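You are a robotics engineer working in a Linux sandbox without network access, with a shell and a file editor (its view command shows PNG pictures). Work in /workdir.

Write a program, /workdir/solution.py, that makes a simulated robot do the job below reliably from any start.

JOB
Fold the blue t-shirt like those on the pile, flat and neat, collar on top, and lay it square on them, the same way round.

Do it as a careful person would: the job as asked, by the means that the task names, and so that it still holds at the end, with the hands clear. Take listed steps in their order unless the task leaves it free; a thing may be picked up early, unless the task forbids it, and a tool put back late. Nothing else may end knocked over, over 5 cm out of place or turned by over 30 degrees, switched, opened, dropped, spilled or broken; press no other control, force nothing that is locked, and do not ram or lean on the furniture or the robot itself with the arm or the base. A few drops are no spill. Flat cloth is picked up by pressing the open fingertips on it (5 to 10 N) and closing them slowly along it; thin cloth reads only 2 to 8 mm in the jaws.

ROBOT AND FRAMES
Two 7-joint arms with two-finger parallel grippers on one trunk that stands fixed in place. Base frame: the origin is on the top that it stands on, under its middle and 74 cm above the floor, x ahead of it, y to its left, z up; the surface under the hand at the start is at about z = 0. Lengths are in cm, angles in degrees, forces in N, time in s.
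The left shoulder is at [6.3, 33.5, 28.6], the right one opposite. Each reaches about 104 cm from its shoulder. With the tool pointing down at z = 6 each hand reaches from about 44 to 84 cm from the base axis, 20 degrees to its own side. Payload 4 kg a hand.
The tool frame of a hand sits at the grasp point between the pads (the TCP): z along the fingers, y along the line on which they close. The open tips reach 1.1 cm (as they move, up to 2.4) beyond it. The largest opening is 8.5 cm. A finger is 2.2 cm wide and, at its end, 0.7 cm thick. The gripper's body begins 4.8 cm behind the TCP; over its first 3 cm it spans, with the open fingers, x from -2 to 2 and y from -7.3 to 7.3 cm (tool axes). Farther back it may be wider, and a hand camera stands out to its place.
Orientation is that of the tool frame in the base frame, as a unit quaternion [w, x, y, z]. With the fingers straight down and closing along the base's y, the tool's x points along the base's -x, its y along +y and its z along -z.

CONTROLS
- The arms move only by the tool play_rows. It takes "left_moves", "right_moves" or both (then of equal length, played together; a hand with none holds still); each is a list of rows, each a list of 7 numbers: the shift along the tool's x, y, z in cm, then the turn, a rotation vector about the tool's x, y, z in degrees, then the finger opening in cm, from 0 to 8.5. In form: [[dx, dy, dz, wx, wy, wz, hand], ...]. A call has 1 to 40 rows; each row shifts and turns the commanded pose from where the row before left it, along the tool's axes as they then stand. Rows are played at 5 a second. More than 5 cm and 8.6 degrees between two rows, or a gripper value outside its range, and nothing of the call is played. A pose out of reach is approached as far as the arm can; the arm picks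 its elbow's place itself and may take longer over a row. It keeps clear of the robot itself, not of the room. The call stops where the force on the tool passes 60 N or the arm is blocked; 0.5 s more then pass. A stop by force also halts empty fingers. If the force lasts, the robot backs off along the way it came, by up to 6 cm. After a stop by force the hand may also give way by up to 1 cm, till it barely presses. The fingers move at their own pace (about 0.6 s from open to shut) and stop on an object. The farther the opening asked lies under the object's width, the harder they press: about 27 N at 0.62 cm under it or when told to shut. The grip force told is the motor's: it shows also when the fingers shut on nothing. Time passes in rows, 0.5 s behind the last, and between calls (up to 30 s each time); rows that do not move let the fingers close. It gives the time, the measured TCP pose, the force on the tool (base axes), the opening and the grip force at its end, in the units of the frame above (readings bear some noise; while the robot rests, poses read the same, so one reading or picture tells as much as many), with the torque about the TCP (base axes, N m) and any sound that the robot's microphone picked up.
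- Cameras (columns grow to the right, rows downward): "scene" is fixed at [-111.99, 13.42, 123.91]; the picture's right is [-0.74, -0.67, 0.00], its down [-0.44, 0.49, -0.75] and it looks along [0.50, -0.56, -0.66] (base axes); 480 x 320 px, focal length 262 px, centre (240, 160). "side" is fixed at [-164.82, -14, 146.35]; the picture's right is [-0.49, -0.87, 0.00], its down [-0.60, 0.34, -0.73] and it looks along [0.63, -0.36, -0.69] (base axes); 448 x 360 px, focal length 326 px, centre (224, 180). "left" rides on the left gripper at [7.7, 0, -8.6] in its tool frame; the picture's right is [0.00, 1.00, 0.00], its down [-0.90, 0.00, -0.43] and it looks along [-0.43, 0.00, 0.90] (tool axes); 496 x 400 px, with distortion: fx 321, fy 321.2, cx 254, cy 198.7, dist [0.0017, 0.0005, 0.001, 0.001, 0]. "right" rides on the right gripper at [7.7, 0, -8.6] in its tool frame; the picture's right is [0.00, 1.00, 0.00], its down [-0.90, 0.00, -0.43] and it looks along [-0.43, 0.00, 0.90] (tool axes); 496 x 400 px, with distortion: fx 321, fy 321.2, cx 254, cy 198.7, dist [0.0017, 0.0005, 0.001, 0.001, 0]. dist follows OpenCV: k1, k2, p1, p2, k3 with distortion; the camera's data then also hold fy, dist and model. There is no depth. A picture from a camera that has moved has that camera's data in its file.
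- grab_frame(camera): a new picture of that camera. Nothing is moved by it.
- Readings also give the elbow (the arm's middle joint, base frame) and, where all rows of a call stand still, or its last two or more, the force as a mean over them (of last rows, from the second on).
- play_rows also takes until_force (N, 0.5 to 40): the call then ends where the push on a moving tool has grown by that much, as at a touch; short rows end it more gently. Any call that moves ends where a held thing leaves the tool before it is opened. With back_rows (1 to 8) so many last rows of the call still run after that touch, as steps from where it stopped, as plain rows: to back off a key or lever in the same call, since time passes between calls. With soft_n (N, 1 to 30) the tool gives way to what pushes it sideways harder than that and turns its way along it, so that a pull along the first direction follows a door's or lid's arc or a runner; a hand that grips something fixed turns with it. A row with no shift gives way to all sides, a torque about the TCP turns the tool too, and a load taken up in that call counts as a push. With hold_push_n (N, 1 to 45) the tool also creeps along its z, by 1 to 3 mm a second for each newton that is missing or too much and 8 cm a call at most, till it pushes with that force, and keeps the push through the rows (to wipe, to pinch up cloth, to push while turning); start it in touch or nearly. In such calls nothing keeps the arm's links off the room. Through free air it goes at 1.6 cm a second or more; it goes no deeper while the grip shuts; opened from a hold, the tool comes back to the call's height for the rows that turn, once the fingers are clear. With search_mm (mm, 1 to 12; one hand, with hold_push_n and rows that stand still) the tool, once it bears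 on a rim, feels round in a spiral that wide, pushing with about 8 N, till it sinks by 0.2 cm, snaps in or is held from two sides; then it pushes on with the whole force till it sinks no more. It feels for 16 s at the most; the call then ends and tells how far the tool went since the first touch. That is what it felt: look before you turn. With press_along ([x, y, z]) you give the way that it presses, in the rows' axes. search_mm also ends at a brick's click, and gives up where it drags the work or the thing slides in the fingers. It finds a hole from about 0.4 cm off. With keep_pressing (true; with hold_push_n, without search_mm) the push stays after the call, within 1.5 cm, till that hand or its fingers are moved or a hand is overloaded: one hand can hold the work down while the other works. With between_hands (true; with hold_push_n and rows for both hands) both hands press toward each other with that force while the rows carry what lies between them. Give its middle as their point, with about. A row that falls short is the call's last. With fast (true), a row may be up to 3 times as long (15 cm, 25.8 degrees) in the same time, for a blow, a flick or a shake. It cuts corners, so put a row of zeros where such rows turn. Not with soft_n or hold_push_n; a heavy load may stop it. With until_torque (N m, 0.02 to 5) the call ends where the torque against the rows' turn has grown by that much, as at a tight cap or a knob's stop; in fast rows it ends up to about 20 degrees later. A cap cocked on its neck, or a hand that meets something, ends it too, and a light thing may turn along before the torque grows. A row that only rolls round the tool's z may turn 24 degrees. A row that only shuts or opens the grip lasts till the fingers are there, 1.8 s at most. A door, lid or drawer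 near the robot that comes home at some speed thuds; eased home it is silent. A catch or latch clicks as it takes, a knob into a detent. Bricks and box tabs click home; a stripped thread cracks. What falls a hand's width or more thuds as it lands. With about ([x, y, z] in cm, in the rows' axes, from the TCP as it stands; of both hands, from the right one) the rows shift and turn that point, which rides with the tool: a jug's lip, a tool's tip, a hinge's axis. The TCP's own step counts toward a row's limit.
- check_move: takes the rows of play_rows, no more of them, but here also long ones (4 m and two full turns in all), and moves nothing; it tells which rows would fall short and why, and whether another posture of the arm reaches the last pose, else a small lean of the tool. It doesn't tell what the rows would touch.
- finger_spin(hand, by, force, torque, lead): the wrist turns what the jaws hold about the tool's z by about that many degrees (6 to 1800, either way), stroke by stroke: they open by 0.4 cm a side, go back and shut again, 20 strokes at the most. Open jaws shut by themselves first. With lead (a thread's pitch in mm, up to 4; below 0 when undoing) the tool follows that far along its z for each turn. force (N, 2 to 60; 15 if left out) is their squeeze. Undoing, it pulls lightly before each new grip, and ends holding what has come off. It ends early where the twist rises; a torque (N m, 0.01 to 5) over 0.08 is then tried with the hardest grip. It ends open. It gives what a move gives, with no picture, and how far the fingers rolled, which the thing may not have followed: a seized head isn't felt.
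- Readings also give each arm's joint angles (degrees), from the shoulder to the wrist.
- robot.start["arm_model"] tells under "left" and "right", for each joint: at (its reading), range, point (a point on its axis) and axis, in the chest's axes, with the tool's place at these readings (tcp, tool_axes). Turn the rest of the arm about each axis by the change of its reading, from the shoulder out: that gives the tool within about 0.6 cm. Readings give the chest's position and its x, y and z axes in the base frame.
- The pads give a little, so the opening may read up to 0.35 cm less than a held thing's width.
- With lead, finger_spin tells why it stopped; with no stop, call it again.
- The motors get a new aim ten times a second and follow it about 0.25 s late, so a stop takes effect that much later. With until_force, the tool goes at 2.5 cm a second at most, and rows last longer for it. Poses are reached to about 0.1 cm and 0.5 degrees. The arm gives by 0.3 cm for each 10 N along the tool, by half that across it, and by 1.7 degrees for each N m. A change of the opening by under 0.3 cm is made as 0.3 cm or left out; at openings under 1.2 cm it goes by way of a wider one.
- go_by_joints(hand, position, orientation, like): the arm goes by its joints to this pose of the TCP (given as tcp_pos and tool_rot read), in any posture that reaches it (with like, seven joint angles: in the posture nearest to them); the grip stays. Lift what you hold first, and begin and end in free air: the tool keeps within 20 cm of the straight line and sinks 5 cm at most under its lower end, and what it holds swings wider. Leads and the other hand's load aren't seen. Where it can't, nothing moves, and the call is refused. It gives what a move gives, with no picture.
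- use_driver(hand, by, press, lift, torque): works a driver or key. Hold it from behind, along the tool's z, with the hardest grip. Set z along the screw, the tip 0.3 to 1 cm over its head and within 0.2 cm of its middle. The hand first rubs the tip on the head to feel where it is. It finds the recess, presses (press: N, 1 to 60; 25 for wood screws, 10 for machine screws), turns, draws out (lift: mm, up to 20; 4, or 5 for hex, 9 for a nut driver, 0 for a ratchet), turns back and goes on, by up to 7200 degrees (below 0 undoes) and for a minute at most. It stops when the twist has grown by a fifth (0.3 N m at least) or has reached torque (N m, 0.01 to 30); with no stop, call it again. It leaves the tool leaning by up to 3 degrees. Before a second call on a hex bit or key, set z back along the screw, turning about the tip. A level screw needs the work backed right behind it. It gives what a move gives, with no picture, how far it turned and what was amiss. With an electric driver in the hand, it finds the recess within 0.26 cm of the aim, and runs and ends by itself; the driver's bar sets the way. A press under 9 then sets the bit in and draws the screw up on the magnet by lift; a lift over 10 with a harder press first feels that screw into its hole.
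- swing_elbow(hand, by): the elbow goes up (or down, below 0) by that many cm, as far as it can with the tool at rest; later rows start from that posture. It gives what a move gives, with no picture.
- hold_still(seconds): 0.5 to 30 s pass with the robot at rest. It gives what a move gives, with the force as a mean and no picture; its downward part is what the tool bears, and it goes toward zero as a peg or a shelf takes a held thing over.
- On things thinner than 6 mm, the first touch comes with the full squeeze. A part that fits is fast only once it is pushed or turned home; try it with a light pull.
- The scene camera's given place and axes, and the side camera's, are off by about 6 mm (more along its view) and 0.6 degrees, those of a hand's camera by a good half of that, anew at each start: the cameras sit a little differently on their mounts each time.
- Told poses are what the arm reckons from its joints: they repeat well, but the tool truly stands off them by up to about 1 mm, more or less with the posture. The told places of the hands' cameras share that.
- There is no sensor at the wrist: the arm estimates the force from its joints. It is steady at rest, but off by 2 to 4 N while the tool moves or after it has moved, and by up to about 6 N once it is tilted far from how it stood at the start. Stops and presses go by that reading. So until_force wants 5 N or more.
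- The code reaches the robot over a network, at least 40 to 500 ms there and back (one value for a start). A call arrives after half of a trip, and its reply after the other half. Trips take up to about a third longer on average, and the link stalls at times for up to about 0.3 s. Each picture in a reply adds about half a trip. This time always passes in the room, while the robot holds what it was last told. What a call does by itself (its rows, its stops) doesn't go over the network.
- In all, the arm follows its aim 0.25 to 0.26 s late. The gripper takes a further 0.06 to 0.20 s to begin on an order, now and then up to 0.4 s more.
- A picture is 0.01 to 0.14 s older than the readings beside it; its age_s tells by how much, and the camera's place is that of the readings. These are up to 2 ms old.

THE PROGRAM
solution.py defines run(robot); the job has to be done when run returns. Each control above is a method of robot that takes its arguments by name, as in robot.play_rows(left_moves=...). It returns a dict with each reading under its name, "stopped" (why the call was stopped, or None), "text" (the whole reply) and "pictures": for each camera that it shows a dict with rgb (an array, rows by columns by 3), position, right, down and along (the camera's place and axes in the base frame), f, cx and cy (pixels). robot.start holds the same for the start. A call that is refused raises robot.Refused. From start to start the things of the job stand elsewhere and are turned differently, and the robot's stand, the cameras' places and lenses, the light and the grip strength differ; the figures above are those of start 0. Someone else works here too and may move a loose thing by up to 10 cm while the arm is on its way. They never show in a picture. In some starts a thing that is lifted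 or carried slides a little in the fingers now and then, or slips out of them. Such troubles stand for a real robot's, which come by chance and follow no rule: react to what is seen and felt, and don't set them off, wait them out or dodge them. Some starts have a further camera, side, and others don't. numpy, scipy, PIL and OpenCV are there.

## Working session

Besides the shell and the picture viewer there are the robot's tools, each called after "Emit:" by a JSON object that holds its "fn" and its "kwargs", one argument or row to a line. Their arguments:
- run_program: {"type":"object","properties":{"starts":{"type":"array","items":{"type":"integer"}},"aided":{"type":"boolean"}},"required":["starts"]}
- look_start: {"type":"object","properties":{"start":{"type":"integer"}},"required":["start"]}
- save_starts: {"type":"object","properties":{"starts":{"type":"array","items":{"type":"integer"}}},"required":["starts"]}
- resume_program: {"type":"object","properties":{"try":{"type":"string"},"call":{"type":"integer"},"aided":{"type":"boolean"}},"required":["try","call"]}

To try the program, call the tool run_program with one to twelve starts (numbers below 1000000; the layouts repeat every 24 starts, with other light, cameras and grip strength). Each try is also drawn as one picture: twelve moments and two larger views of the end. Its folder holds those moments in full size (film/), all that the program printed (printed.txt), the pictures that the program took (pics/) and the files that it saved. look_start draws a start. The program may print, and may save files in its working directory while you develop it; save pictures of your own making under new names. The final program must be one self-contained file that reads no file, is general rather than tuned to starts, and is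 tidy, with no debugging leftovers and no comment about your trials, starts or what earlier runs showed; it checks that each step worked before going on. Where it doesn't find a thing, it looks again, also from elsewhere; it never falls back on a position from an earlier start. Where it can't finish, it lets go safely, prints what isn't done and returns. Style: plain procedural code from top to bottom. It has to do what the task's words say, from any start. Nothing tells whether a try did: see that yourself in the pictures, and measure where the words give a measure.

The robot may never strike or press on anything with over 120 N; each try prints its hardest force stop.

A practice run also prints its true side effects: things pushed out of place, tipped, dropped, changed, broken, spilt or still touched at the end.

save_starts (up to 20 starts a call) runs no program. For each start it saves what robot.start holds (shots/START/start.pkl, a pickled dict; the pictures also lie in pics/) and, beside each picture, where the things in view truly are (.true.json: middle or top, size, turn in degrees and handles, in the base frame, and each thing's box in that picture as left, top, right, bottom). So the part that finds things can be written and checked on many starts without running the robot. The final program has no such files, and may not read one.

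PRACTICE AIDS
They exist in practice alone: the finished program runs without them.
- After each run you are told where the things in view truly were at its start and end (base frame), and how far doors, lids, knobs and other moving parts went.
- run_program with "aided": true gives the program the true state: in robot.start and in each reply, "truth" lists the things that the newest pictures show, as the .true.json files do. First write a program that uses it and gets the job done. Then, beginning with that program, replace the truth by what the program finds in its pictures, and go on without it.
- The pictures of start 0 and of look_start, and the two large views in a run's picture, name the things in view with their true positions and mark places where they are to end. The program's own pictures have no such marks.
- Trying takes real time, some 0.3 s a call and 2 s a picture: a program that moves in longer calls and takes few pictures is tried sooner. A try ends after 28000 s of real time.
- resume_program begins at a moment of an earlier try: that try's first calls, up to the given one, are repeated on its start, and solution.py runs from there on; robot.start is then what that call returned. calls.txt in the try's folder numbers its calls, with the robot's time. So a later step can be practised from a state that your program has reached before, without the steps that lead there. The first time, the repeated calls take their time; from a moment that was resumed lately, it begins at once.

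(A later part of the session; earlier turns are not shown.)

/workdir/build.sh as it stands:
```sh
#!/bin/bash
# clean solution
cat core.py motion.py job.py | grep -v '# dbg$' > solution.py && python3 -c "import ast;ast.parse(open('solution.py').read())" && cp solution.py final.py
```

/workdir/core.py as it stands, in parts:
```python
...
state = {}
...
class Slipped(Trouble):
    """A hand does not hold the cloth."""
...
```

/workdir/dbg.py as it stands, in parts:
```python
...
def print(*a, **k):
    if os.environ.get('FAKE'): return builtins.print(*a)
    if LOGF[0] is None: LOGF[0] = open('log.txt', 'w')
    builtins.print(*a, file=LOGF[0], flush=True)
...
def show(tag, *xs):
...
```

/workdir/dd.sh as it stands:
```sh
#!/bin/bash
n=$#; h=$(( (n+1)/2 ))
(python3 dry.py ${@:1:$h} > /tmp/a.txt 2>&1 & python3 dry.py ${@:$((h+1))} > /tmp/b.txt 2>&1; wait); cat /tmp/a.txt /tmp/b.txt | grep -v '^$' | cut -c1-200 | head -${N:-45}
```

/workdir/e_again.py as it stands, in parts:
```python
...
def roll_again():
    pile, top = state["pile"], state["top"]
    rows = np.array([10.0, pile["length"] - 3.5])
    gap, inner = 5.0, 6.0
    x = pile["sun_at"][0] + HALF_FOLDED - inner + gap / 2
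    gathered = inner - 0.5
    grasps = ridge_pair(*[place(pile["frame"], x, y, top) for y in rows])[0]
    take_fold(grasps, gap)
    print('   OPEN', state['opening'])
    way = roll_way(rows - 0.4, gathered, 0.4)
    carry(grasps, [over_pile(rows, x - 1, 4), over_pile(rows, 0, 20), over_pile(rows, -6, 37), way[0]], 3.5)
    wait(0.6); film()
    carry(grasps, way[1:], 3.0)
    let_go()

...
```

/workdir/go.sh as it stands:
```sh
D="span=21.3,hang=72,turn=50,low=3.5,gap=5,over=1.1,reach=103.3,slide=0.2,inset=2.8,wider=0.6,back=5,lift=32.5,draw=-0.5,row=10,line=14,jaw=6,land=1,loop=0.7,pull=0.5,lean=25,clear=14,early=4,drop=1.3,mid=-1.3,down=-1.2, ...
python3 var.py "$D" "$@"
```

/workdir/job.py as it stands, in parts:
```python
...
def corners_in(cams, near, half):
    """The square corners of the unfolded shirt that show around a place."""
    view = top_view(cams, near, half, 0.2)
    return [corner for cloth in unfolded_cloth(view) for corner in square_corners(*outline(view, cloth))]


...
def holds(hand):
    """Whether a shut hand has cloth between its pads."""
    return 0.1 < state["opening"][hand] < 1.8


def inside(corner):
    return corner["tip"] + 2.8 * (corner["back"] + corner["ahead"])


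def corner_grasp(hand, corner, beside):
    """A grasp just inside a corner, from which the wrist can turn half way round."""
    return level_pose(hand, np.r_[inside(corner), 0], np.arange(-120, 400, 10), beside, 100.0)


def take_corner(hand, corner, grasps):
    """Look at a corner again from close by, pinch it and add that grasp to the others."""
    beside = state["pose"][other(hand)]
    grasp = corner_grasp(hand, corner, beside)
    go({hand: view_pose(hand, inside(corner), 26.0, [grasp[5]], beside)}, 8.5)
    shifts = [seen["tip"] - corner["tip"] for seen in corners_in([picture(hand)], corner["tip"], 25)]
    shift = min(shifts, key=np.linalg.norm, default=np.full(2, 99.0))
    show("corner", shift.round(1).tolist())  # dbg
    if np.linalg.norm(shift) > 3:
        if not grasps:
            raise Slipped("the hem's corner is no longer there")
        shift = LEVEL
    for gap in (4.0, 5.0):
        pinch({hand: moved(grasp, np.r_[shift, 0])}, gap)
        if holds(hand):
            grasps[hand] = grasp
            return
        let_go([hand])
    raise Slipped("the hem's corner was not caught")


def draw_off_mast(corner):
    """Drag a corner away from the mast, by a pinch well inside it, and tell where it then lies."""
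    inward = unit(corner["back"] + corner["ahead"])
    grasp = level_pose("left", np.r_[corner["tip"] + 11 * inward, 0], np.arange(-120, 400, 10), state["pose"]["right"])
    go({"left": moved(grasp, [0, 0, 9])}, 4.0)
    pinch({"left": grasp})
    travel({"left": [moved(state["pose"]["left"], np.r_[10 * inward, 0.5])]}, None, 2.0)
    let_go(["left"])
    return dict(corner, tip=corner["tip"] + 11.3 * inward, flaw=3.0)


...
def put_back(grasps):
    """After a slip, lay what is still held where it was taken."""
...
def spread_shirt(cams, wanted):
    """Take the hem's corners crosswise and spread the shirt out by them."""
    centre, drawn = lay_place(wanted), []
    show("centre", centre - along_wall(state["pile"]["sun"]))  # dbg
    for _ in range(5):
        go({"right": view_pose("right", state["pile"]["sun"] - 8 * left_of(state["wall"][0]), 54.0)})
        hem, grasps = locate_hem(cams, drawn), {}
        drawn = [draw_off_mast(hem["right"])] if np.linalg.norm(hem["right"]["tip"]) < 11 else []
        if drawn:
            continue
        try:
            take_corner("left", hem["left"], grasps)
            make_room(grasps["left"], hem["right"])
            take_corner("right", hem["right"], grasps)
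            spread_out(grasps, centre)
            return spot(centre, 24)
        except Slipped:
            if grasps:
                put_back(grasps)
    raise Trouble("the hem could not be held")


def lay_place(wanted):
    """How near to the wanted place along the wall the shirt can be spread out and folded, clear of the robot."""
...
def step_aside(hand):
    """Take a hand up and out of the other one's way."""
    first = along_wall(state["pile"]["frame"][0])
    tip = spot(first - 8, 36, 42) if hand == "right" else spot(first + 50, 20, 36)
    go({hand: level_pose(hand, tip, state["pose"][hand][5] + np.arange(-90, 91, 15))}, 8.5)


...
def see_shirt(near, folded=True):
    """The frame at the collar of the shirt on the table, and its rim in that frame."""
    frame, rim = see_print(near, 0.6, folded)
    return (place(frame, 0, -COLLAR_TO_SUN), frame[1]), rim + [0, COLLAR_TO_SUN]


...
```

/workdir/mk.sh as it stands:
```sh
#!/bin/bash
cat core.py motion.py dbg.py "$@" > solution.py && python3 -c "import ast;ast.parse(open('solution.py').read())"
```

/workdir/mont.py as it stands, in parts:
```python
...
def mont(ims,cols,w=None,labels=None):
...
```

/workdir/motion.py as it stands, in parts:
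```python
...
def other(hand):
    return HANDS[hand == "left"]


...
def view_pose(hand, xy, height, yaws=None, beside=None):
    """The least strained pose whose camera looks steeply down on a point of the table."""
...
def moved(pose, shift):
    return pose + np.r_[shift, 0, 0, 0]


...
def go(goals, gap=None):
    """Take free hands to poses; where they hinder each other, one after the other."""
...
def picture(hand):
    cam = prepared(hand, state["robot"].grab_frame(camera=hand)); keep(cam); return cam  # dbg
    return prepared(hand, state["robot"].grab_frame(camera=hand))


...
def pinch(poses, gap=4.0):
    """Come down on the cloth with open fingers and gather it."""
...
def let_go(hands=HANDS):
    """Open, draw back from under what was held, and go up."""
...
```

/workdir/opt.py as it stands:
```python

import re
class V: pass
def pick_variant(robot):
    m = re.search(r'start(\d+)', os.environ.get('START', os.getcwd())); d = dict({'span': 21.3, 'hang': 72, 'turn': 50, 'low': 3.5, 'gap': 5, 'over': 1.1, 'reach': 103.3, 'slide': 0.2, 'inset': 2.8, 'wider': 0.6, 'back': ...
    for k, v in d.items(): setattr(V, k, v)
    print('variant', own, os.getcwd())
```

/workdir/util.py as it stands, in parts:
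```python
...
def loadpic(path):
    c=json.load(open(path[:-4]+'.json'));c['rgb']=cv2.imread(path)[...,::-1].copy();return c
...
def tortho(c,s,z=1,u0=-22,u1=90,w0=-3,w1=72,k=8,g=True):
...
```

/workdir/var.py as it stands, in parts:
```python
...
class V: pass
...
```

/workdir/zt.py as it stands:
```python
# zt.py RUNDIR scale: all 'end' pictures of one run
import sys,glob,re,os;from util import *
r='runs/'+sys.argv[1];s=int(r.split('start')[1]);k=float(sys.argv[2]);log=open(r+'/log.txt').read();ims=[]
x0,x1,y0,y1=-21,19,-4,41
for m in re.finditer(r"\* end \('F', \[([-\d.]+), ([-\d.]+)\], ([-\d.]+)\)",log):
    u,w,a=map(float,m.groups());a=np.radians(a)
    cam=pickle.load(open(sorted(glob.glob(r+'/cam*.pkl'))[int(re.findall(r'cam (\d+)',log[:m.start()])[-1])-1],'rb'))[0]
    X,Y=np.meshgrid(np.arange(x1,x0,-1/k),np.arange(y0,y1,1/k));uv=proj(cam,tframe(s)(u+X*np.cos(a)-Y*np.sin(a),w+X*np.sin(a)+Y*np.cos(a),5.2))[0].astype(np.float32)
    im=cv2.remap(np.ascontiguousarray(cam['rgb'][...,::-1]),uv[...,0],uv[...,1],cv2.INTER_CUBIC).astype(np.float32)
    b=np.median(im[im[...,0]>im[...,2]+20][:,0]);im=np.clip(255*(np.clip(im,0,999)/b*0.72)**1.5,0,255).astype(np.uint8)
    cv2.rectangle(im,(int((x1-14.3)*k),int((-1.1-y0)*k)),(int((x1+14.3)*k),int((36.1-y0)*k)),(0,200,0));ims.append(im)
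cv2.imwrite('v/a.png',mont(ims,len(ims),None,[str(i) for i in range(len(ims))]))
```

View /workdir/v/a.png

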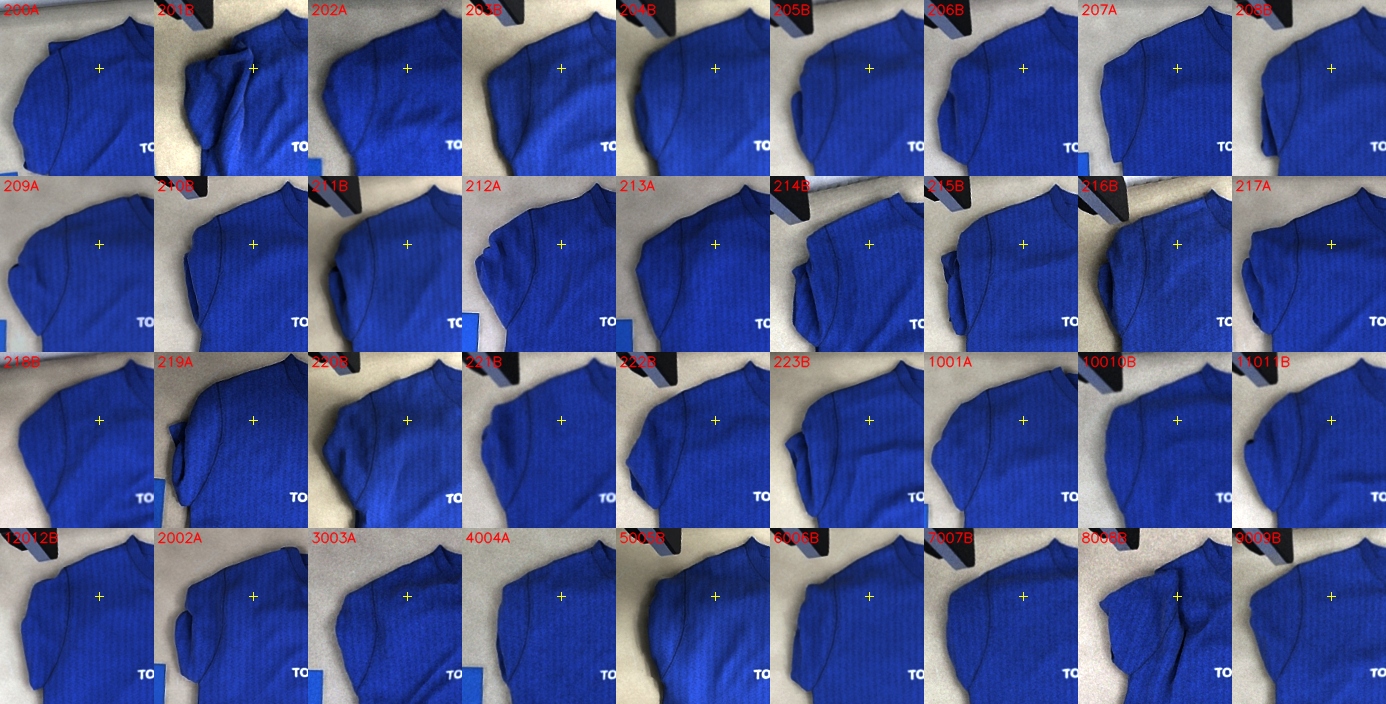

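```bash
cd /workdir && grep -v "^      J" runs/051_start2002/log.txt | grep "plan\|play\|swing\|posture" | cut -c1-330; sed -i 's/^    take_fold(grasps, gap)$/    print("   GR", [(UW(g), g[3:].tolist()) for g in grasps.values()], ridge_pair(*[place(pile["frame"], x, y, top) for y in rows])[1])\n    go({"right": moved(grasps["right"], [0, 0, 9])}, gap)\n    take_fold(grasps, gap)/' e_again.py && ./mk.sh opt.py job.py e_again.py
```

```text
   plan left [0, 0, 0, 0, 0, 0, 140] worst [20.9, 23.2, 14.3] [ 54.   3. 183.]
   plan right [0, 0, 0, 0, 0, 0, 112] worst [19.8, 41.8, 14.8] [-36.  -2. 183.]
   plan left [0, 0, 0, 0, 0, 1, 50] worst [20.9, 23.2, 14.3] [ 54.   3. 183.]
[6s t=224.2] play  l:[20.9, 23.2, 14.3] [54, 3, 183] F[-1, 2, 2] o5.0 r:[10.3, 35.9, 45.1] [20, 1, 180] F[0, -2, 1] o8.51
   plan right [14, 12, 9, 13, 11, 113] worst [19.8, 41.8, 14.8] [-36.  -2. 183.]
[6s t=226.1] swing right  l:[20.9, 23.2, 14.3] [54, 3, 183] F[-1, 2, 2] o5.0 r:[10.3, 35.8, 45.1] [20, 0, 180] F[1, -4, 2] o8.51 right hand out of reach, approached as far as the arm can: row 1
[8s t=229.1] play stopped in row 12 (left hand): the arm was blocked (arm near the other arm); the commanded pose is now the measured one l:[20.9, 23.2, 14.3] [54, 3, 183] F[0, 2, 2] o5.0 r:[18.6, 40.6, 36.7] [-1, -15, 183] F[0, 0, 1] o5.04 right hand out of reach, approached as far as the arm can: row 12 (row 12: the arm would 
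    travel(plan(arcs({hand: goals[hand] for hand in group})), grips, 10.0)
    play({hand: poses[:count] for hand, poses in steps.items()}, grips)
  File "solution.py", line 690, in play
```

Emit:
{"fn": "resume_program", "kwargs": {
  "try": "048_start2002",
  "call": 76,
  "aided": true
}}

```text
start 2002: the program ran to its end; ended at 227 s after 3 calls; force stops 0; side effects: uniform was pushed out of place; picture: runs/052_start2002/film.png
truly, at the start (base frame, cm): blue t-shirt middle [28.7, -14.5, 3.3], its own corners (two of the hem, then the upper outer ends) [[19.0, -34.0, 0.2], [16.9, 2.9, 0.2], [39.3, -6.9, 0.1], [37.6, -19.1, 0.1]], the middle of its top edge [32.4, -15.0, 7.3], 25% lying open; folded blue t-shirt middle [17.7, -59.1, 2.9], turned -90.0 degrees; folded blue t-shirt middle [19.4, -58.8, 0.9], turned -93.0 degrees
truly, at the end (base frame, cm): blue t-shirt middle [35.0, -49.3, 4.9], its own corners (two of the hem, then the upper outer ends) [[45.8, -43.5, 4.8], [44.1, -51.1, 4.5], [38.0, -44.3, 4.0], [41.4, -49.7, 5.4]], the middle of its top edge [53.6, -46.9, 4.1], 31% lying open; folded blue t-shirt middle [36.8, -48.2, 2.9], turned -87.0 degrees; folded blue t-shirt middle [37.5, -48.2, 0.9], turned -89.0 degrees
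EXC Trouble("a place is out of the arms' reach")
```

```bash
cd /workdir; grep -v "^      J" runs/052_start2002/log.txt | grep "RIM\|own\|slab\|EXC\|Trace\|stopped\|OPEN\|Trouble\|Slipped\|GR" | cut -c1-260; python3 zt.py 052_start2002 9 2>&1 | tail -1
```

```text
   GR [([20.9, 23.2, 5.3], [53.90594689539656, 3.1857321467263753, 183.38213059774128]), ([19.8, 41.8, 5.8], [-35.93729793026437, -2.1238214311509167, 183.38213059774128])] 155.19319607165545
Traceback (most recent call last):
<run_path>.Trouble: a place is out of the arms' reach
ValueError: max() iterable argument is empty
```

```bash
cd /workdir; grep -l "was blocked" runs/0[34]*/log.txt | tr '\n' ' '; echo; ./build.sh; md5sum solution.py sol_046.py; grep -n "open(\|pickle\|import os\|truth\|dbg\|imwrite" solution.py | head; grep -n "print(" solution.py
```

```text
runs/031_start18/log.txt runs/040_start70/log.txt 
6f426f3aeb735f771467ea87c4187990  solution.py
6f426f3aeb735f771467ea87c4187990  sol_046.py
1174:def see_print(near, z, folded=True):
1195:    frame, rim = see_print(near, 0.6, folded)
1202:    frame = see_print(place(pile["frame"], *pile["sun_at"]), pile["print_height"])[0]
1305:    frame, rim = see_print(place(pile["frame"], *pile["sun_at"]), height)
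1320:            print("The shirt could not be lowered all the way.")
1343:        print("The shirt is on the pile, but not square on it.")
1353:        print("The job is not done:", trouble)
1359:            print("Things could not be put back:", trouble)
```

Emit:
{"fn": "run_program", "kwargs": {
  "starts": [50000,50023,50017,50035,50020,50045,50014,50063,50009,50082,50053,50100]
}}

```text
start 50000: the program ran to its end; ended at 301 s after 106 calls; force stops 0; side effects: none; picture: runs/053_start50000/film.png
truly, at the start (base frame, cm): blue t-shirt middle [27.9, -13.8, 3.3], its own corners (two of the hem, then the upper outer ends) [[18.3, -33.3, 0.2], [16.0, 3.5, 0.2], [38.4, -6.1, 0.1], [36.8, -18.3, 0.1]], the middle of its top edge [31.6, -14.2, 7.3], 25% lying open; folded blue t-shirt middle [16.1, -59.0, 2.9], turned -89.0 degrees
truly, at the end (base frame, cm): blue t-shirt middle [13.9, -58.5, 4.9], its own corners (two of the hem, then the upper outer ends) [[26.6, -51.3, 4.7], [24.7, -59.4, 5.1], [20.4, -51.7, 4.0], [19.2, -60.7, 5.4]], the middle of its top edge [32.1, -57.2, 4.2], 30% lying open; folded blue t-shirt middle [15.2, -58.2, 2.9], turned -88.0 degrees; folded blue t-shirt middle [16.7, -58.5, 0.9], turned -89.0 degrees

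start 50023: the program ran to its end; ended at 198 s after 71 calls; force stops 0; side effects: none; picture: runs/053_start50023/film.png
truly, at the start (base frame, cm): blue t-shirt middle [17.1, -7.5, 3.3], its own corners (two of the hem, then the upper outer ends) [[25.9, -27.4, 0.2], [-3.8, -5.5, 0.2], [18.0, 5.5, 0.1], [26.3, -3.5, 0.1]], the middle of its top edge [19.8, -4.9, 7.3], 24% lying open; folded blue t-shirt middle [38.0, -44.7, 2.9], turned -44.0 degrees; folded blue t-shirt middle [38.9, -43.2, 0.9], turned -47.0 degrees; yellow lead middle [60.8, -64.5, 0.2]; yellow plug middle [67.3, -54.3, 0.6], turned -45.0 degrees; yellow plug middle [71.0, -58.0, 0.6], turned -45.0 degrees; blue plug middle [75.6, -62.7, 0.5], turned -45.0 degrees; blue lead middle [69.1, -72.8, 0.2]
truly, at the end (base frame, cm): blue t-shirt middle [37.4, -45.5, 4.9], its own corners (two of the hem, then the upper outer ends) [[41.3, -33.4, 4.7], [48.9, -38.6, 4.1], [38.1, -39.4, 4.2], [42.6, -44.4, 4.7]], the middle of its top edge [50.2, -32.7, 4.1], 30% lying open; folded blue t-shirt middle [38.0, -44.7, 2.9], turned -44.0 degrees

start 50017: the program ran to its end; ended at 56 s after 26 calls; force stops 0; side effects: none; picture: runs/053_start50017/film.png
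truly, at the start (base frame, cm): blue t-shirt middle [29.4, -17.0, 3.3], its own corners (two of the hem, then the upper outer ends) [[14.9, -33.3, 0.2], [22.5, 2.8, 0.2], [41.6, -12.4, 0.1], [36.8, -23.8, 0.1]], the middle of its top edge [32.8, -18.4, 7.3], 25% lying open; folded blue t-shirt middle [19.8, -57.8, 2.9], turned -93.0 degrees; folded blue t-shirt middle [21.5, -57.9, 0.9], turned -96.0 degrees
truly, at the end (base frame, cm): blue t-shirt middle [33.0, -18.5, 3.1], its own corners (two of the hem, then the upper outer ends) [[33.2, -32.9, 0.6], [17.1, -3.1, 0.2], [41.6, -12.4, 0.1], [37.6, -23.8, 0.1]], the middle of its top edge [38.7, -17.9, 6.4], 21% lying open; duster middle [3.8, 18.8, 1.7], its own corners [[9.1, 24.2, 0.1], [13.8, 18.2, 1.1], [-3.2, 17.3, 0.1], [-3.2, 26.9, 0.1]], 24% lying open
The job is not done: a place is out of the arms' reach

start 50035: the program ran to its end; ended at 214 s after 84 calls; force stops 0; side effects: none; picture: runs/053_start50035/film.png
truly, at the start (base frame, cm): blue t-shirt middle [31.8, -23.2, 3.3], its own corners (two of the hem, then the upper outer ends) [[37.6, -44.2, 0.2], [11.5, -18.0, 0.2], [34.7, -10.5, 0.1], [41.6, -20.6, 0.1]], the middle of its top edge [34.9, -21.1, 7.3], 25% lying open; folded blue t-shirt middle [56.0, -54.7, 2.9], turned -45.0 degrees; folded blue t-shirt middle [56.9, -53.3, 0.9], turned -48.0 degrees; yellow lead middle [75.0, -78.6, 0.2]
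truly, at the end (base frame, cm): blue t-shirt middle [53.8, -56.0, 4.9], its own corners (two of the hem, then the upper outer ends) [[57.4, -41.9, 4.5], [62.2, -49.2, 4.6], [55.2, -48.8, 4.0], [61.0, -54.2, 4.9]], the middle of its top edge [66.8, -43.0, 4.1], 29% lying open; folded blue t-shirt middle [55.1, -55.2, 2.9], turned -45.0 degrees; folded blue t-shirt middle [56.1, -53.6, 0.9], turned -46.0 degrees

start 50020: the program ran to its end; ended at 221 s after 82 calls; force stops 0; side effects: none; picture: runs/053_start50020/film.png
truly, at the start (base frame, cm): blue t-shirt middle [40.6, -24.0, 3.3], its own corners (two of the hem, then the upper outer ends) [[46.4, -45.0, 0.2], [20.2, -19.0, 0.2], [43.3, -11.3, 0.1], [50.3, -21.4, 0.1]], the middle of its top edge [43.6, -21.8, 7.3], 25% lying open; folded blue t-shirt middle [57.7, -60.8, 2.9], turned -42.0 degrees; folded blue t-shirt middle [58.3, -59.2, 0.9], turned -45.0 degrees
truly, at the end (base frame, cm): blue t-shirt middle [55.4, -61.8, 4.9], its own corners (two of the hem, then the upper outer ends) [[60.7, -49.1, 5.0], [63.2, -55.8, 4.4], [54.9, -54.4, 4.0], [61.0, -59.3, 5.0]], the middle of its top edge [68.0, -47.0, 4.1], 30% lying open; folded blue t-shirt middle [56.5, -61.0, 2.9], turned -42.0 degrees; folded blue t-shirt middle [57.1, -59.2, 0.9], turned -43.0 degrees

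start 50045: the program ran to its end; ended at 257 s after 98 calls; force stops 0; side effects: none; picture: runs/053_start50045/film.png
truly, at the start (base frame, cm): blue t-shirt middle [36.2, -25.6, 3.3], its own corners (two of the hem, then the upper outer ends) [[36.2, -47.4, 0.2], [17.9, -15.3, 0.2], [42.3, -14.1, 0.1], [46.3, -25.8, 0.1]], the middle of its top edge [39.7, -24.4, 7.3], 25% lying open; folded blue t-shirt middle [56.8, -60.3, 2.9], turned -48.0 degrees; folded blue t-shirt middle [58.0, -59.1, 0.9], turned -50.0 degrees
truly, at the end (base frame, cm): blue t-shirt middle [55.0, -62.0, 4.9], its own corners (two of the hem, then the upper outer ends) [[60.8, -48.6, 4.1], [65.8, -56.4, 4.2], [56.6, -53.9, 4.1], [61.9, -60.2, 4.8]], the middle of its top edge [68.6, -49.1, 4.1], 30% lying open; folded blue t-shirt middle [55.9, -60.9, 2.9], turned -47.0 degrees; folded blue t-shirt middle [57.3, -59.5, 0.9], turned -49.0 degrees

start 50014: the program ran to its end; ended at 215 s after 82 calls; force stops 0; side effects: none; picture: runs/053_start50014/film.png
truly, at the start (base frame, cm): blue t-shirt middle [33.7, -20.2, 3.3], its own corners (two of the hem, then the upper outer ends) [[39.1, -41.3, 0.2], [13.4, -14.8, 0.2], [36.7, -7.5, 0.1], [43.4, -17.8, 0.1]], the middle of its top edge [36.8, -18.1, 7.3], 25% lying open; folded blue t-shirt middle [53.4, -58.2, 2.9], turned -44.0 degrees; folded blue t-shirt middle [54.3, -56.6, 0.9], turned -46.0 degrees
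truly, at the end (base frame, cm): blue t-shirt middle [51.0, -59.9, 4.9], its own corners (two of the hem, then the upper outer ends) [[55.6, -46.9, 4.9], [59.8, -53.8, 4.3], [50.3, -52.9, 4.0], [57.1, -54.5, 5.2]], the middle of its top edge [64.1, -46.1, 4.1], 30% lying open; folded blue t-shirt middle [52.3, -58.9, 2.9], turned -43.0 degrees; folded blue t-shirt middle [53.1, -57.1, 0.9], turned -44.0 degrees

start 50063: the program ran to its end; ended at 243 s after 85 calls; force stops 0; side effects: none; picture: runs/053_start50063/film.png
truly, at the start (base frame, cm): blue t-shirt middle [33.5, -22.7, 3.3], its own corners (two of the hem, then the upper outer ends) [[36.6, -44.2, 0.2], [13.9, -15.2, 0.2], [37.8, -10.4, 0.1], [43.4, -21.4, 0.1]], the middle of its top edge [36.8, -21.0, 7.3], 25% lying open; folded blue t-shirt middle [53.4, -58.2, 2.9], turned -43.0 degrees; folded blue t-shirt middle [54.2, -56.6, 0.9], turned -45.0 degrees
truly, at the end (base frame, cm): blue t-shirt middle [53.1, -60.3, 4.9], its own corners (two of the hem, then the upper outer ends) [[58.1, -47.2, 4.2], [59.1, -53.5, 4.3], [54.0, -53.0, 4.0], [60.5, -57.7, 4.9]], the middle of its top edge [65.3, -45.8, 4.1], 30% lying open; folded blue t-shirt middle [53.5, -59.0, 2.9], turned -42.0 degrees; folded blue t-shirt middle [54.2, -57.4, 0.9], turned -44.0 degrees

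start 50009: the program ran to its end; ended at 243 s after 92 calls; force stops 0; side effects: none; picture: runs/053_start50009/film.png
truly, at the start (base frame, cm): blue t-shirt middle [26.2, -13.7, 3.3], its own corners (two of the hem, then the upper outer ends) [[17.3, -33.6, 0.2], [13.6, 3.1, 0.2], [36.4, -5.6, 0.1], [35.3, -17.9, 0.1]], the middle of its top edge [29.9, -14.0, 7.3], 25% lying open; folded blue t-shirt middle [18.3, -58.6, 2.9], turned -89.0 degrees; folded blue t-shirt middle [20.0, -58.2, 0.9], turned -92.0 degrees; yellow plug middle [29.2, -86.0, 0.6], turned -90.0 degrees
truly, at the end (base frame, cm): blue t-shirt middle [16.0, -57.9, 4.9], its own corners (two of the hem, then the upper outer ends) [[30.4, -51.3, 4.5], [26.4, -60.3, 4.2], [18.7, -52.3, 4.0], [22.7, -61.4, 5.5]], the middle of its top edge [34.8, -57.9, 4.1], 29% lying open; folded blue t-shirt middle [17.1, -57.4, 2.9], turned -90.0 degrees; folded blue t-shirt middle [18.7, -56.4, 0.9], turned -91.0 degrees

start 50082: the program ran to its end; ended at 228 s after 82 calls; force stops 0; side effects: none; picture: runs/053_start50082/film.png
truly, at the start (base frame, cm): blue t-shirt middle [33.8, -20.2, 3.3], its own corners (two of the hem, then the upper outer ends) [[39.6, -41.2, 0.2], [13.4, -15.1, 0.2], [36.6, -7.5, 0.1], [43.5, -17.6, 0.1]], the middle of its top edge [36.9, -18.1, 7.3], 25% lying open; folded blue t-shirt middle [54.4, -56.6, 2.9], turned -45.0 degrees; folded blue t-shirt middle [55.3, -55.1, 0.9], turned -48.0 degrees
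truly, at the end (base frame, cm): blue t-shirt middle [53.7, -57.3, 4.9], its own corners (two of the hem, then the upper outer ends) [[53.8, -43.0, 4.8], [63.1, -52.0, 4.4], [56.1, -48.3, 4.1], [60.1, -55.1, 4.9]], the middle of its top edge [67.7, -44.1, 3.8], 31% lying open; folded blue t-shirt middle [54.0, -56.9, 2.9], turned -46.0 degrees; folded blue t-shirt middle [55.1, -55.5, 0.9], turned -46.0 degrees

start 50053: the program ran to its end; ended at 240 s after 78 calls; force stops 0; side effects: none; picture: runs/053_start50053/film.png
truly, at the start (base frame, cm): blue t-shirt middle [33.7, -20.2, 3.3], its own corners (two of the hem, then the upper outer ends) [[38.4, -41.5, 0.2], [13.6, -14.1, 0.2], [37.1, -7.6, 0.1], [43.5, -18.2, 0.1]], the middle of its top edge [36.9, -18.2, 7.3], 25% lying open; folded blue t-shirt middle [57.5, -53.9, 2.9], turned -45.0 degrees; folded blue t-shirt middle [58.5, -52.5, 0.9], turned -48.0 degrees
truly, at the end (base frame, cm): blue t-shirt middle [56.6, -55.4, 4.9], its own corners (two of the hem, then the upper outer ends) [[63.9, -42.6, 4.1], [67.7, -49.3, 4.1], [55.8, -49.1, 4.0], [63.0, -51.8, 4.7]], the middle of its top edge [70.1, -42.8, 4.1], 30% lying open; folded blue t-shirt middle [56.9, -54.8, 2.9], turned -45.0 degrees; folded blue t-shirt middle [58.3, -53.6, 0.9], turned -47.0 degrees

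start 50100: the program ran to its end; ended at 224 s after 90 calls; force stops 0; side effects: none; picture: runs/053_start50100/film.png
truly, at the start (base frame, cm): blue t-shirt middle [32.8, -20.7, 3.3], its own corners (two of the hem, then the upper outer ends) [[39.4, -41.4, 0.2], [12.3, -16.4, 0.2], [35.1, -7.8, 0.1], [42.4, -17.7, 0.1]], the middle of its top edge [35.8, -18.4, 7.3], 25% lying open; folded blue t-shirt middle [53.4, -58.2, 2.9], turned -44.0 degrees; folded blue t-shirt middle [54.3, -56.6, 0.9], turned -46.0 degrees
truly, at the end (base frame, cm): blue t-shirt middle [50.6, -59.3, 5.0], its own corners (two of the hem, then the upper outer ends) [[54.2, -44.3, 4.8], [62.0, -53.0, 4.6], [50.4, -52.7, 4.0], [55.8, -59.4, 5.0]], the middle of its top edge [61.6, -45.8, 4.2], 28% lying open; folded blue t-shirt middle [52.6, -58.3, 2.9], turned -42.0 degrees; folded blue t-shirt middle [53.2, -56.7, 0.9], turned -44.0 degrees
```

```bash
cd /workdir && cat >> ends.txt <<'E'
053 50000 15.2 -58.2 -88
053 50023 38.0 -44.7 -44
053 50035 55.1 -55.2 -45
053 50020 56.5 -61.0 -42
053 50045 55.9 -60.9 -47
053 50014 52.3 -58.9 -43
053 50063 53.5 -59.0 -42
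053 50009 17.1 -57.4 -90
053 50082 54.0 -56.9 -46
053 50053 56.9 -54.8 -45
053 50100 52.6 -58.3 -42
E
python3 ze.py 053 6 6; cat runs/053_start50017/calls.txt | tr '\n' ';'; ls runs/053_start50017/pics | grep png | tr '\n' ' '; echo; head -36 runs/047_start217/calls.txt | tr '\n' ';'
```

```text
50000 outline beyond the pile: left 0.4 right 0.7 collar 0.2 fold -0.3 | size 29.7 x 37.2
50023 outline beyond the pile: left 0.5 right 0.7 collar 0.2 fold -1.4 | size 29.8 x 36.0
50035 outline beyond the pile: left 1.0 right -0.6 collar -0.4 fold -0.1 | size 29.0 x 36.7
50020 outline beyond the pile: left 1.5 right -1.0 collar 1.2 fold 0.4 | size 29.2 x 38.8
50045 outline beyond the pile: left 0.7 right 0.5 collar 0.2 fold -0.3 | size 29.8 x 37.2
50014 outline beyond the pile: left 1.5 right -0.1 collar 0.4 fold -0.3 | size 30.0 x 37.3
50063 outline beyond the pile: left -0.3 right 1.7 collar 0.2 fold 0.9 | size 30.0 x 38.3
50009 outline beyond the pile: left -0.1 right 1.4 collar -0.4 fold -1.3 | size 29.8 x 35.5
50082 outline beyond the pile: left 0.9 right 0.7 collar 1.2 fold -0.8 | size 30.2 x 37.7
50053 outline beyond the pile: left -0.1 right 0.9 collar 0.2 fold -1.6 | size 29.3 x 35.8
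50100 outline beyond the pile: left 2.0 right -1.3 collar -1.4 fold 0.2 | size 29.3 x 36.0
1 2.9 s play_rows;2 3.1 s grab_frame;3 3.5 s grab_frame;4 5.3 s play_rows;5 5.5 s grab_frame;6 8.1 s play_rows;7 12.4 s play_rows;8 13.8 s play_rows;9 20.5 s play_rows;10 22.4 s play_rows;11 22.6 s grab_frame;12 24.6 s play_rows;13 24.8 s grab_frame;14 28.5 s play_rows;15 29.8 s hold_still;16 32.3 s play_rows;17 36.6 s play_rows;18 36.8 s grab_frame;19 41.6 s play_rows;20 42.9 s hold_still;21 45.5 s play_rows;22 48.5 s play_rows;23 49.7 s hold_still;24 52.2 s play_rows;25 53.5 s play_rows;26 56.1 s play_rows;000_left.png 000_right.png 000_scene.png 000_side.png 002_left.png 003_right.png 006_right.png 014_left.png 016_left.png 023_right.png 
1 3.4 s play_rows;2 3.8 s grab_frame;3 4.5 s grab_frame;4 7.4 s play_rows;5 7.8 s grab_frame;6 10.7 s play_rows;7 15.3 s play_rows;8 16.7 s play_rows;9 23.4 s play_rows;10 26.2 s play_rows;11 26.6 s grab_frame;12 28.9 s play_rows;13 29.3 s grab_frame;14 33.1 s play_rows;15 34.5 s hold_still;16 37.9 s play_rows;17 42.4 s play_rows;18 42.8 s grab_frame;19 47.4 s play_rows;20 48.8 s hold_still;21 58.5 s play_rows;22 60.0 s hold_still;23 70.1 s play_rows;24 72.8 s play_rows;25 75.9 s play_rows;26 78.8 s play_rows;27 79.2 s grab_frame;28 83.6 s play_rows;29 84.8 s swing_elbow;30 89.1 s play_rows;31 90.5 s hold_still;32 95.0 s play_rows;33 99.7 s play_rows;34 102.6 s play_rows;35 105.0 s play_rows;36 107.2 s go_by_joints;
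```

View /workdir/v/a.png

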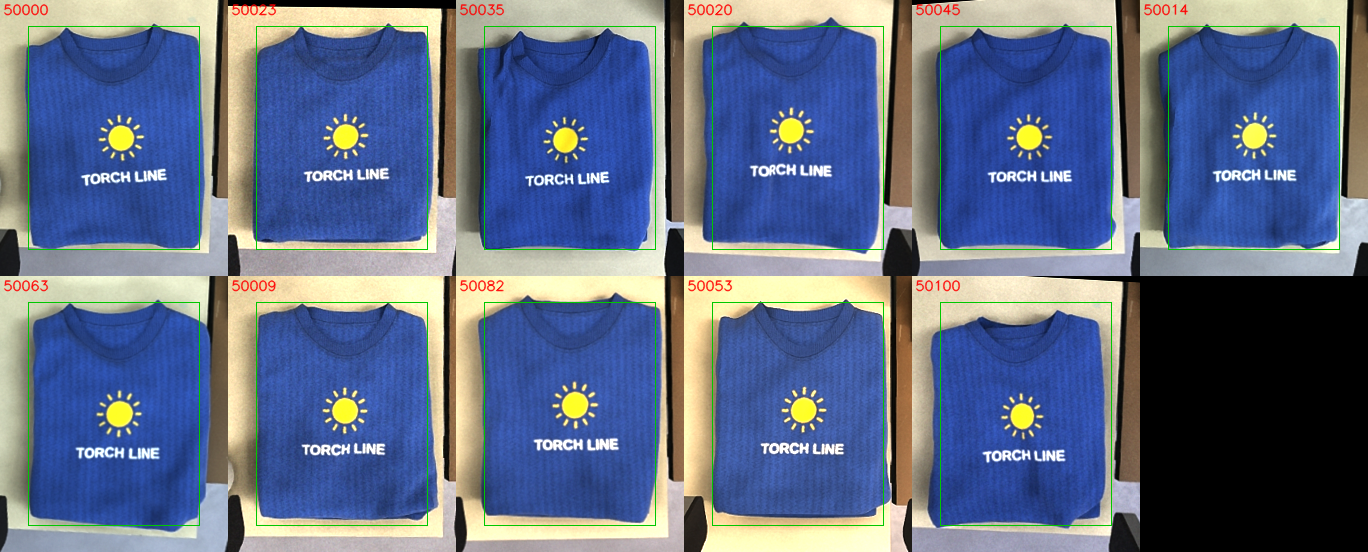

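View /workdir/runs/053_start50017/film.png

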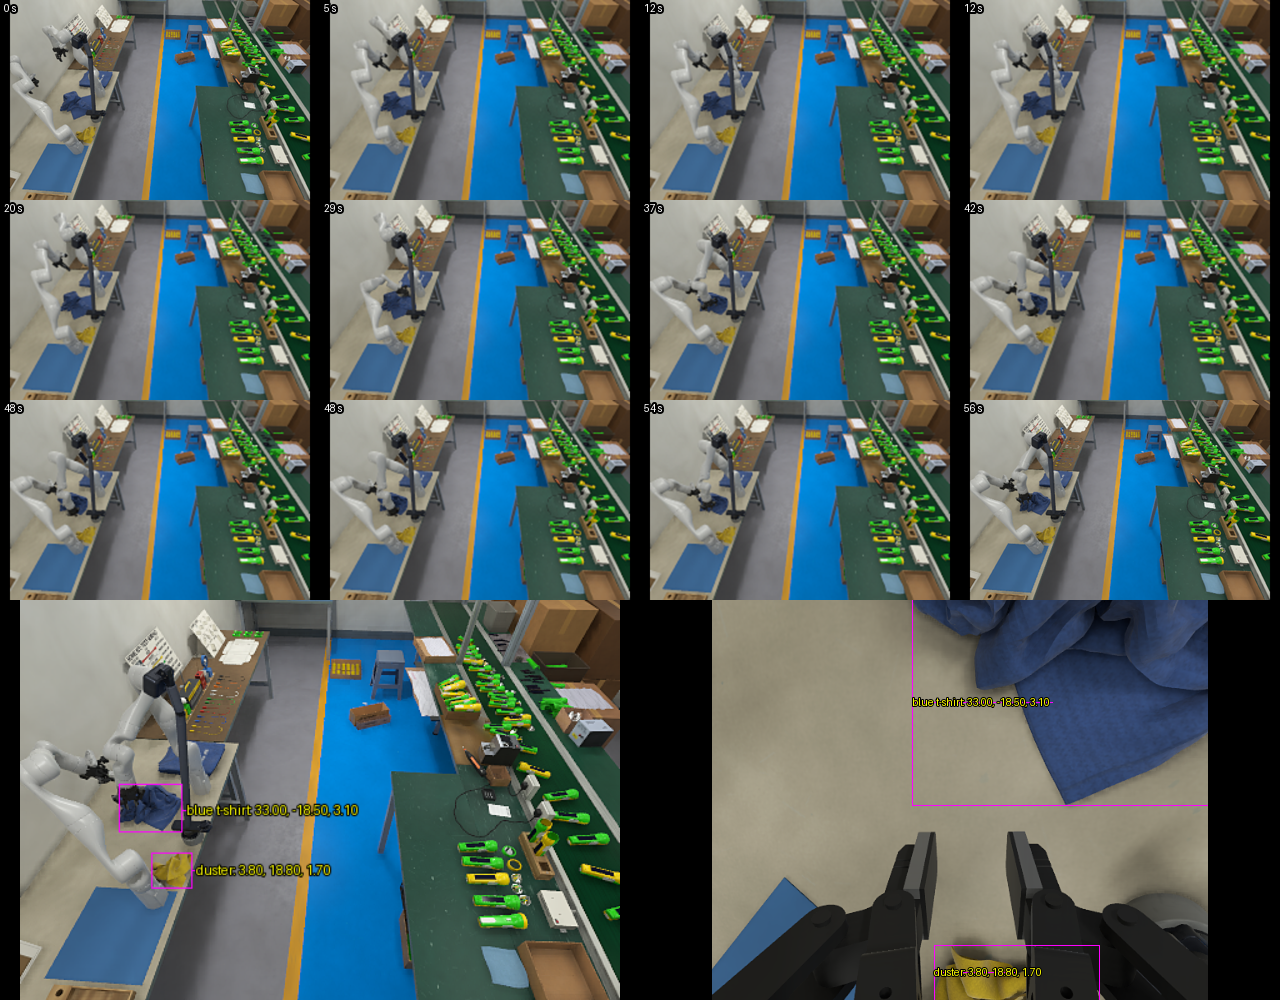

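```bash
cd /workdir && head -44 runs/053_start50000/calls.txt | tail -32 | tr '\n' ';'; ls runs/053_start50000/pics | grep png | tr '\n' ' '; python3 - <<'E'
import glob;from util import *
ims=[];names=[]
for r,i in [('053_start50017',5),('053_start50017',7),('047_start217',7),('053_start50000',7)]:
    s=int(r.split('start')[1]);ps=[p for p in sorted(glob.glob('runs/'+r+'/pics/*.png')) if p.endswith(('left.png','right.png'))]
    ims.append(tortho(loadpic(ps[i]),s,0.2,u0=15,u1=80,w0=15,w1=68,k=5.5,g=True));names.append(r+' '+ps[i][-13:-4])
cv2.imwrite('v/a.png',mont(ims,4,None,names))
E
```

```text
13 30.1 s play_rows;14 30.4 s grab_frame;15 34.2 s play_rows;16 35.6 s hold_still;17 37.8 s play_rows;18 42.2 s play_rows;19 42.5 s grab_frame;20 44.0 s swing_elbow;21 48.1 s play_rows;22 49.4 s hold_still;23 54.5 s play_rows;24 56.4 s swing_elbow;25 59.7 s go_by_joints;26 64.9 s play_rows;27 66.4 s hold_still;28 70.8 s swing_elbow;29 80.8 s play_rows;30 84.2 s play_rows;31 86.8 s play_rows;32 89.1 s play_rows;33 89.4 s grab_frame;34 93.4 s play_rows;35 96.0 s swing_elbow;36 100.2 s play_rows;37 101.5 s hold_still;38 106.0 s play_rows;39 110.9 s play_rows;40 113.5 s play_rows;41 115.8 s play_rows;42 118.5 s go_by_joints;43 121.8 s play_rows;44 122.2 s grab_frame;000_left.png 000_right.png 000_scene.png 000_side.png 003_left.png 005_right.png 007_right.png 016_left.png 019_left.png 026_right.png 047_left.png 063_right.png 082_right.png 085_left.png 097_left.png 121_right.png 139_right.png 
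```

View /workdir/v/a.png

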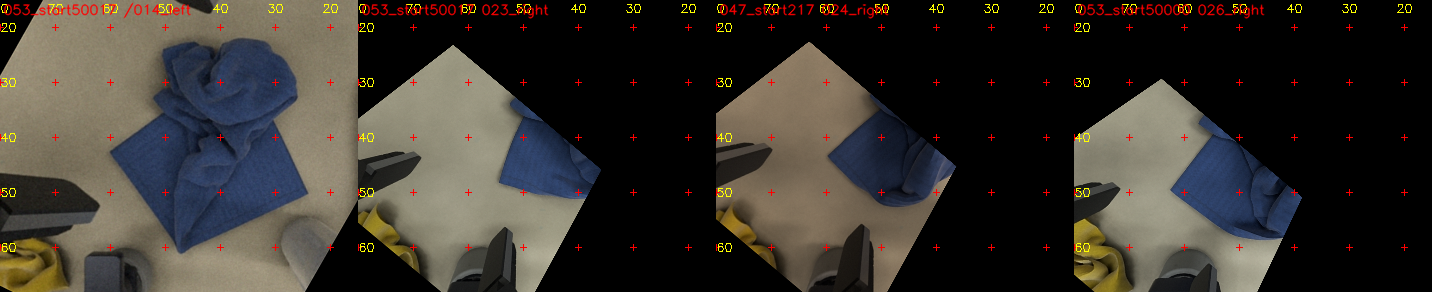

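```bash
cd /workdir && python3 - <<'E'
s=open('job.py').read()
a=s.index('def take_corner(');b=s.index('def draw_off_mast(')
print(s[a:b])
new='''def take_corner(hand, corner, grasps):
    """Look at a corner again from close by, pinch it and add that grasp to the others.

    The second corner may have been dragged along while the first one was drawn aside.
    """
    beside = state["pose"][other(hand)]
    grasp = corner_grasp(hand, corner, beside)
    go({hand: view_pose(hand, inside(corner), 26.0, [grasp[5]], beside)}, 8.5)
    alike = [seen for seen in corners_in([picture(hand)], corner["tip"], 25) if seen["back"] @ corner["back"] > 0.4]
    seen = min(alike, key=lambda seen: np.linalg.norm(seen["tip"] - corner["tip"]), default=None)
    shift = seen["tip"] - corner["tip"] if seen else np.full(2, np.inf)
    show("corner", shift.round(1).tolist())  # dbg
    if np.linalg.norm(shift) < 3:
        grasp = moved(grasp, np.r_[shift, 0])
    elif not grasps:
        raise Slipped("the hem's corner is no longer there")
    elif np.linalg.norm(shift) < 15:
        grasp = corner_grasp(hand, seen, beside)
        go({hand: moved(grasp, [0, 0, 9])}, 4.0)
    if V.force == 2 and grasps and not state.get("forced"): state["forced"] = 1; grasp = moved(grasp, np.r_[-6 * (corner["back"] + corner["ahead"]), 0])  # dbg
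    for gap in (4.0, 5.0):
        pinch({hand: grasp}, gap)
        if holds(hand):
            grasps[hand] = grasp
            return
        let_go([hand])
    raise Slipped("the hem's corner was not caught")


'''
s=s[:a]+new+s[b:]
old='''        except Slipped:
            if grasps:
                put_back(grasps)
'''
assert old in s
s=s.replace(old,'''        except Slipped:
            held = {hand: grasp for hand, grasp in grasps.items() if holds(hand)}
            if len(held) == 1:
                step_aside(other(*held))
            if held:
                put_back(held)
''')
open('job.py','w').write(s)
E
grep -n "V\.\|def fold_onto_pile" -A0 job.py | cut -c1-120; cat var.py | head -8; sed -n '/^def fold_onto_pile/,/see_pile/p' job.py
```

```text
def take_corner(hand, corner, grasps):
    """Look at a corner again from close by, pinch it and add that grasp to the others."""
    beside = state["pose"][other(hand)]
    grasp = corner_grasp(hand, corner, beside)
    go({hand: view_pose(hand, inside(corner), 26.0, [grasp[5]], beside)}, 8.5)
    shifts = [seen["tip"] - corner["tip"] for seen in corners_in([picture(hand)], corner["tip"], 25)]
    shift = min(shifts, key=np.linalg.norm, default=np.full(2, 99.0))
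    show("corner", shift.round(1).tolist())  # dbg
    if np.linalg.norm(shift) > 3:
        if not grasps:
            raise Slipped("the hem's corner is no longer there")
        shift = LEVEL
    for gap in (4.0, 5.0):
        pinch({hand: moved(grasp, np.r_[shift, 0])}, gap)
        if holds(hand):
            grasps[hand] = grasp
            return
        let_go([hand])
    raise Slipped("the hem's corner was not caught")



136:    if V.force == 2 and grasps and not state.get("forced"): state["forced"] = 1; grasp = moved(grasp, np.r_[-6 * (co
--
517:def fold_onto_pile():
# var.py "defaults" 29:"half=2" 30:"..."  -> opt.py, solution.py
import sys,os
D=eval('dict(%s)'%sys.argv[1]);T={}
for a in sys.argv[2:]:
    ss,v=a.split(':',1)
    for s in ss.split(','): T.setdefault(int(s),{}).update(eval('dict(%s)'%v))
open('opt.py','w').write(f'''
import re
def fold_onto_pile():
    """The job's steps in their order."""
    cams = locate_pile(locate_wall())
    truth_table(state["robot"])  # dbg
    pile = state["pile"]
    pile.update(sun_at=local(pile["frame"], pile["sun"]), print_height=state["top"] - 0.8, print_turn=0.0)
    left, back = work_shift()
    show("shift", left, back)  # dbg
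    work = place(pile["frame"], left, -back), pile["frame"][1]
    edge = along_wall(place(work, pile["width"] / 2 + 0.8, 8))
    near = fold_hem_under(spread_shirt(cams, edge + 26), edge if left > PILE_PLAY else -np.inf)
    see_pile()
```

```bash
cd /workdir && cat > e_stop.py <<'E'

class Done(Exception): pass
def fold_hem_under(near, edge):
    show("spread", see_shirt(near, False)[0]); raise Done()
E
bash go.sh 50010,50019,50025,50028:force=2 && N=12 ./dd.sh 1 7 && ./mk.sh opt.py job.py e_stop.py
```

```text
===== 1 A
* shift 10.0 * centre 55.0 * wait 45 
   !! fold_onto_pile>move_pile>push_pile>go {'rwall': 1.0} 
   !! fold_onto_pile>move_pile>push_pile {'rwall': 1.0} 
   !! fold_onto_pile>move_pile>push_pile {'rwall': 1.0} 
 sim t 250 postures 2 cpu 18
===== 7 B
* shift 0.0 * centre 27.0 * wait 15 
   !! fold_onto_pile>fold_hem_under>take_fold>go {'arms': 0.7} 
 sim t 211 postures 3 cpu 17
```

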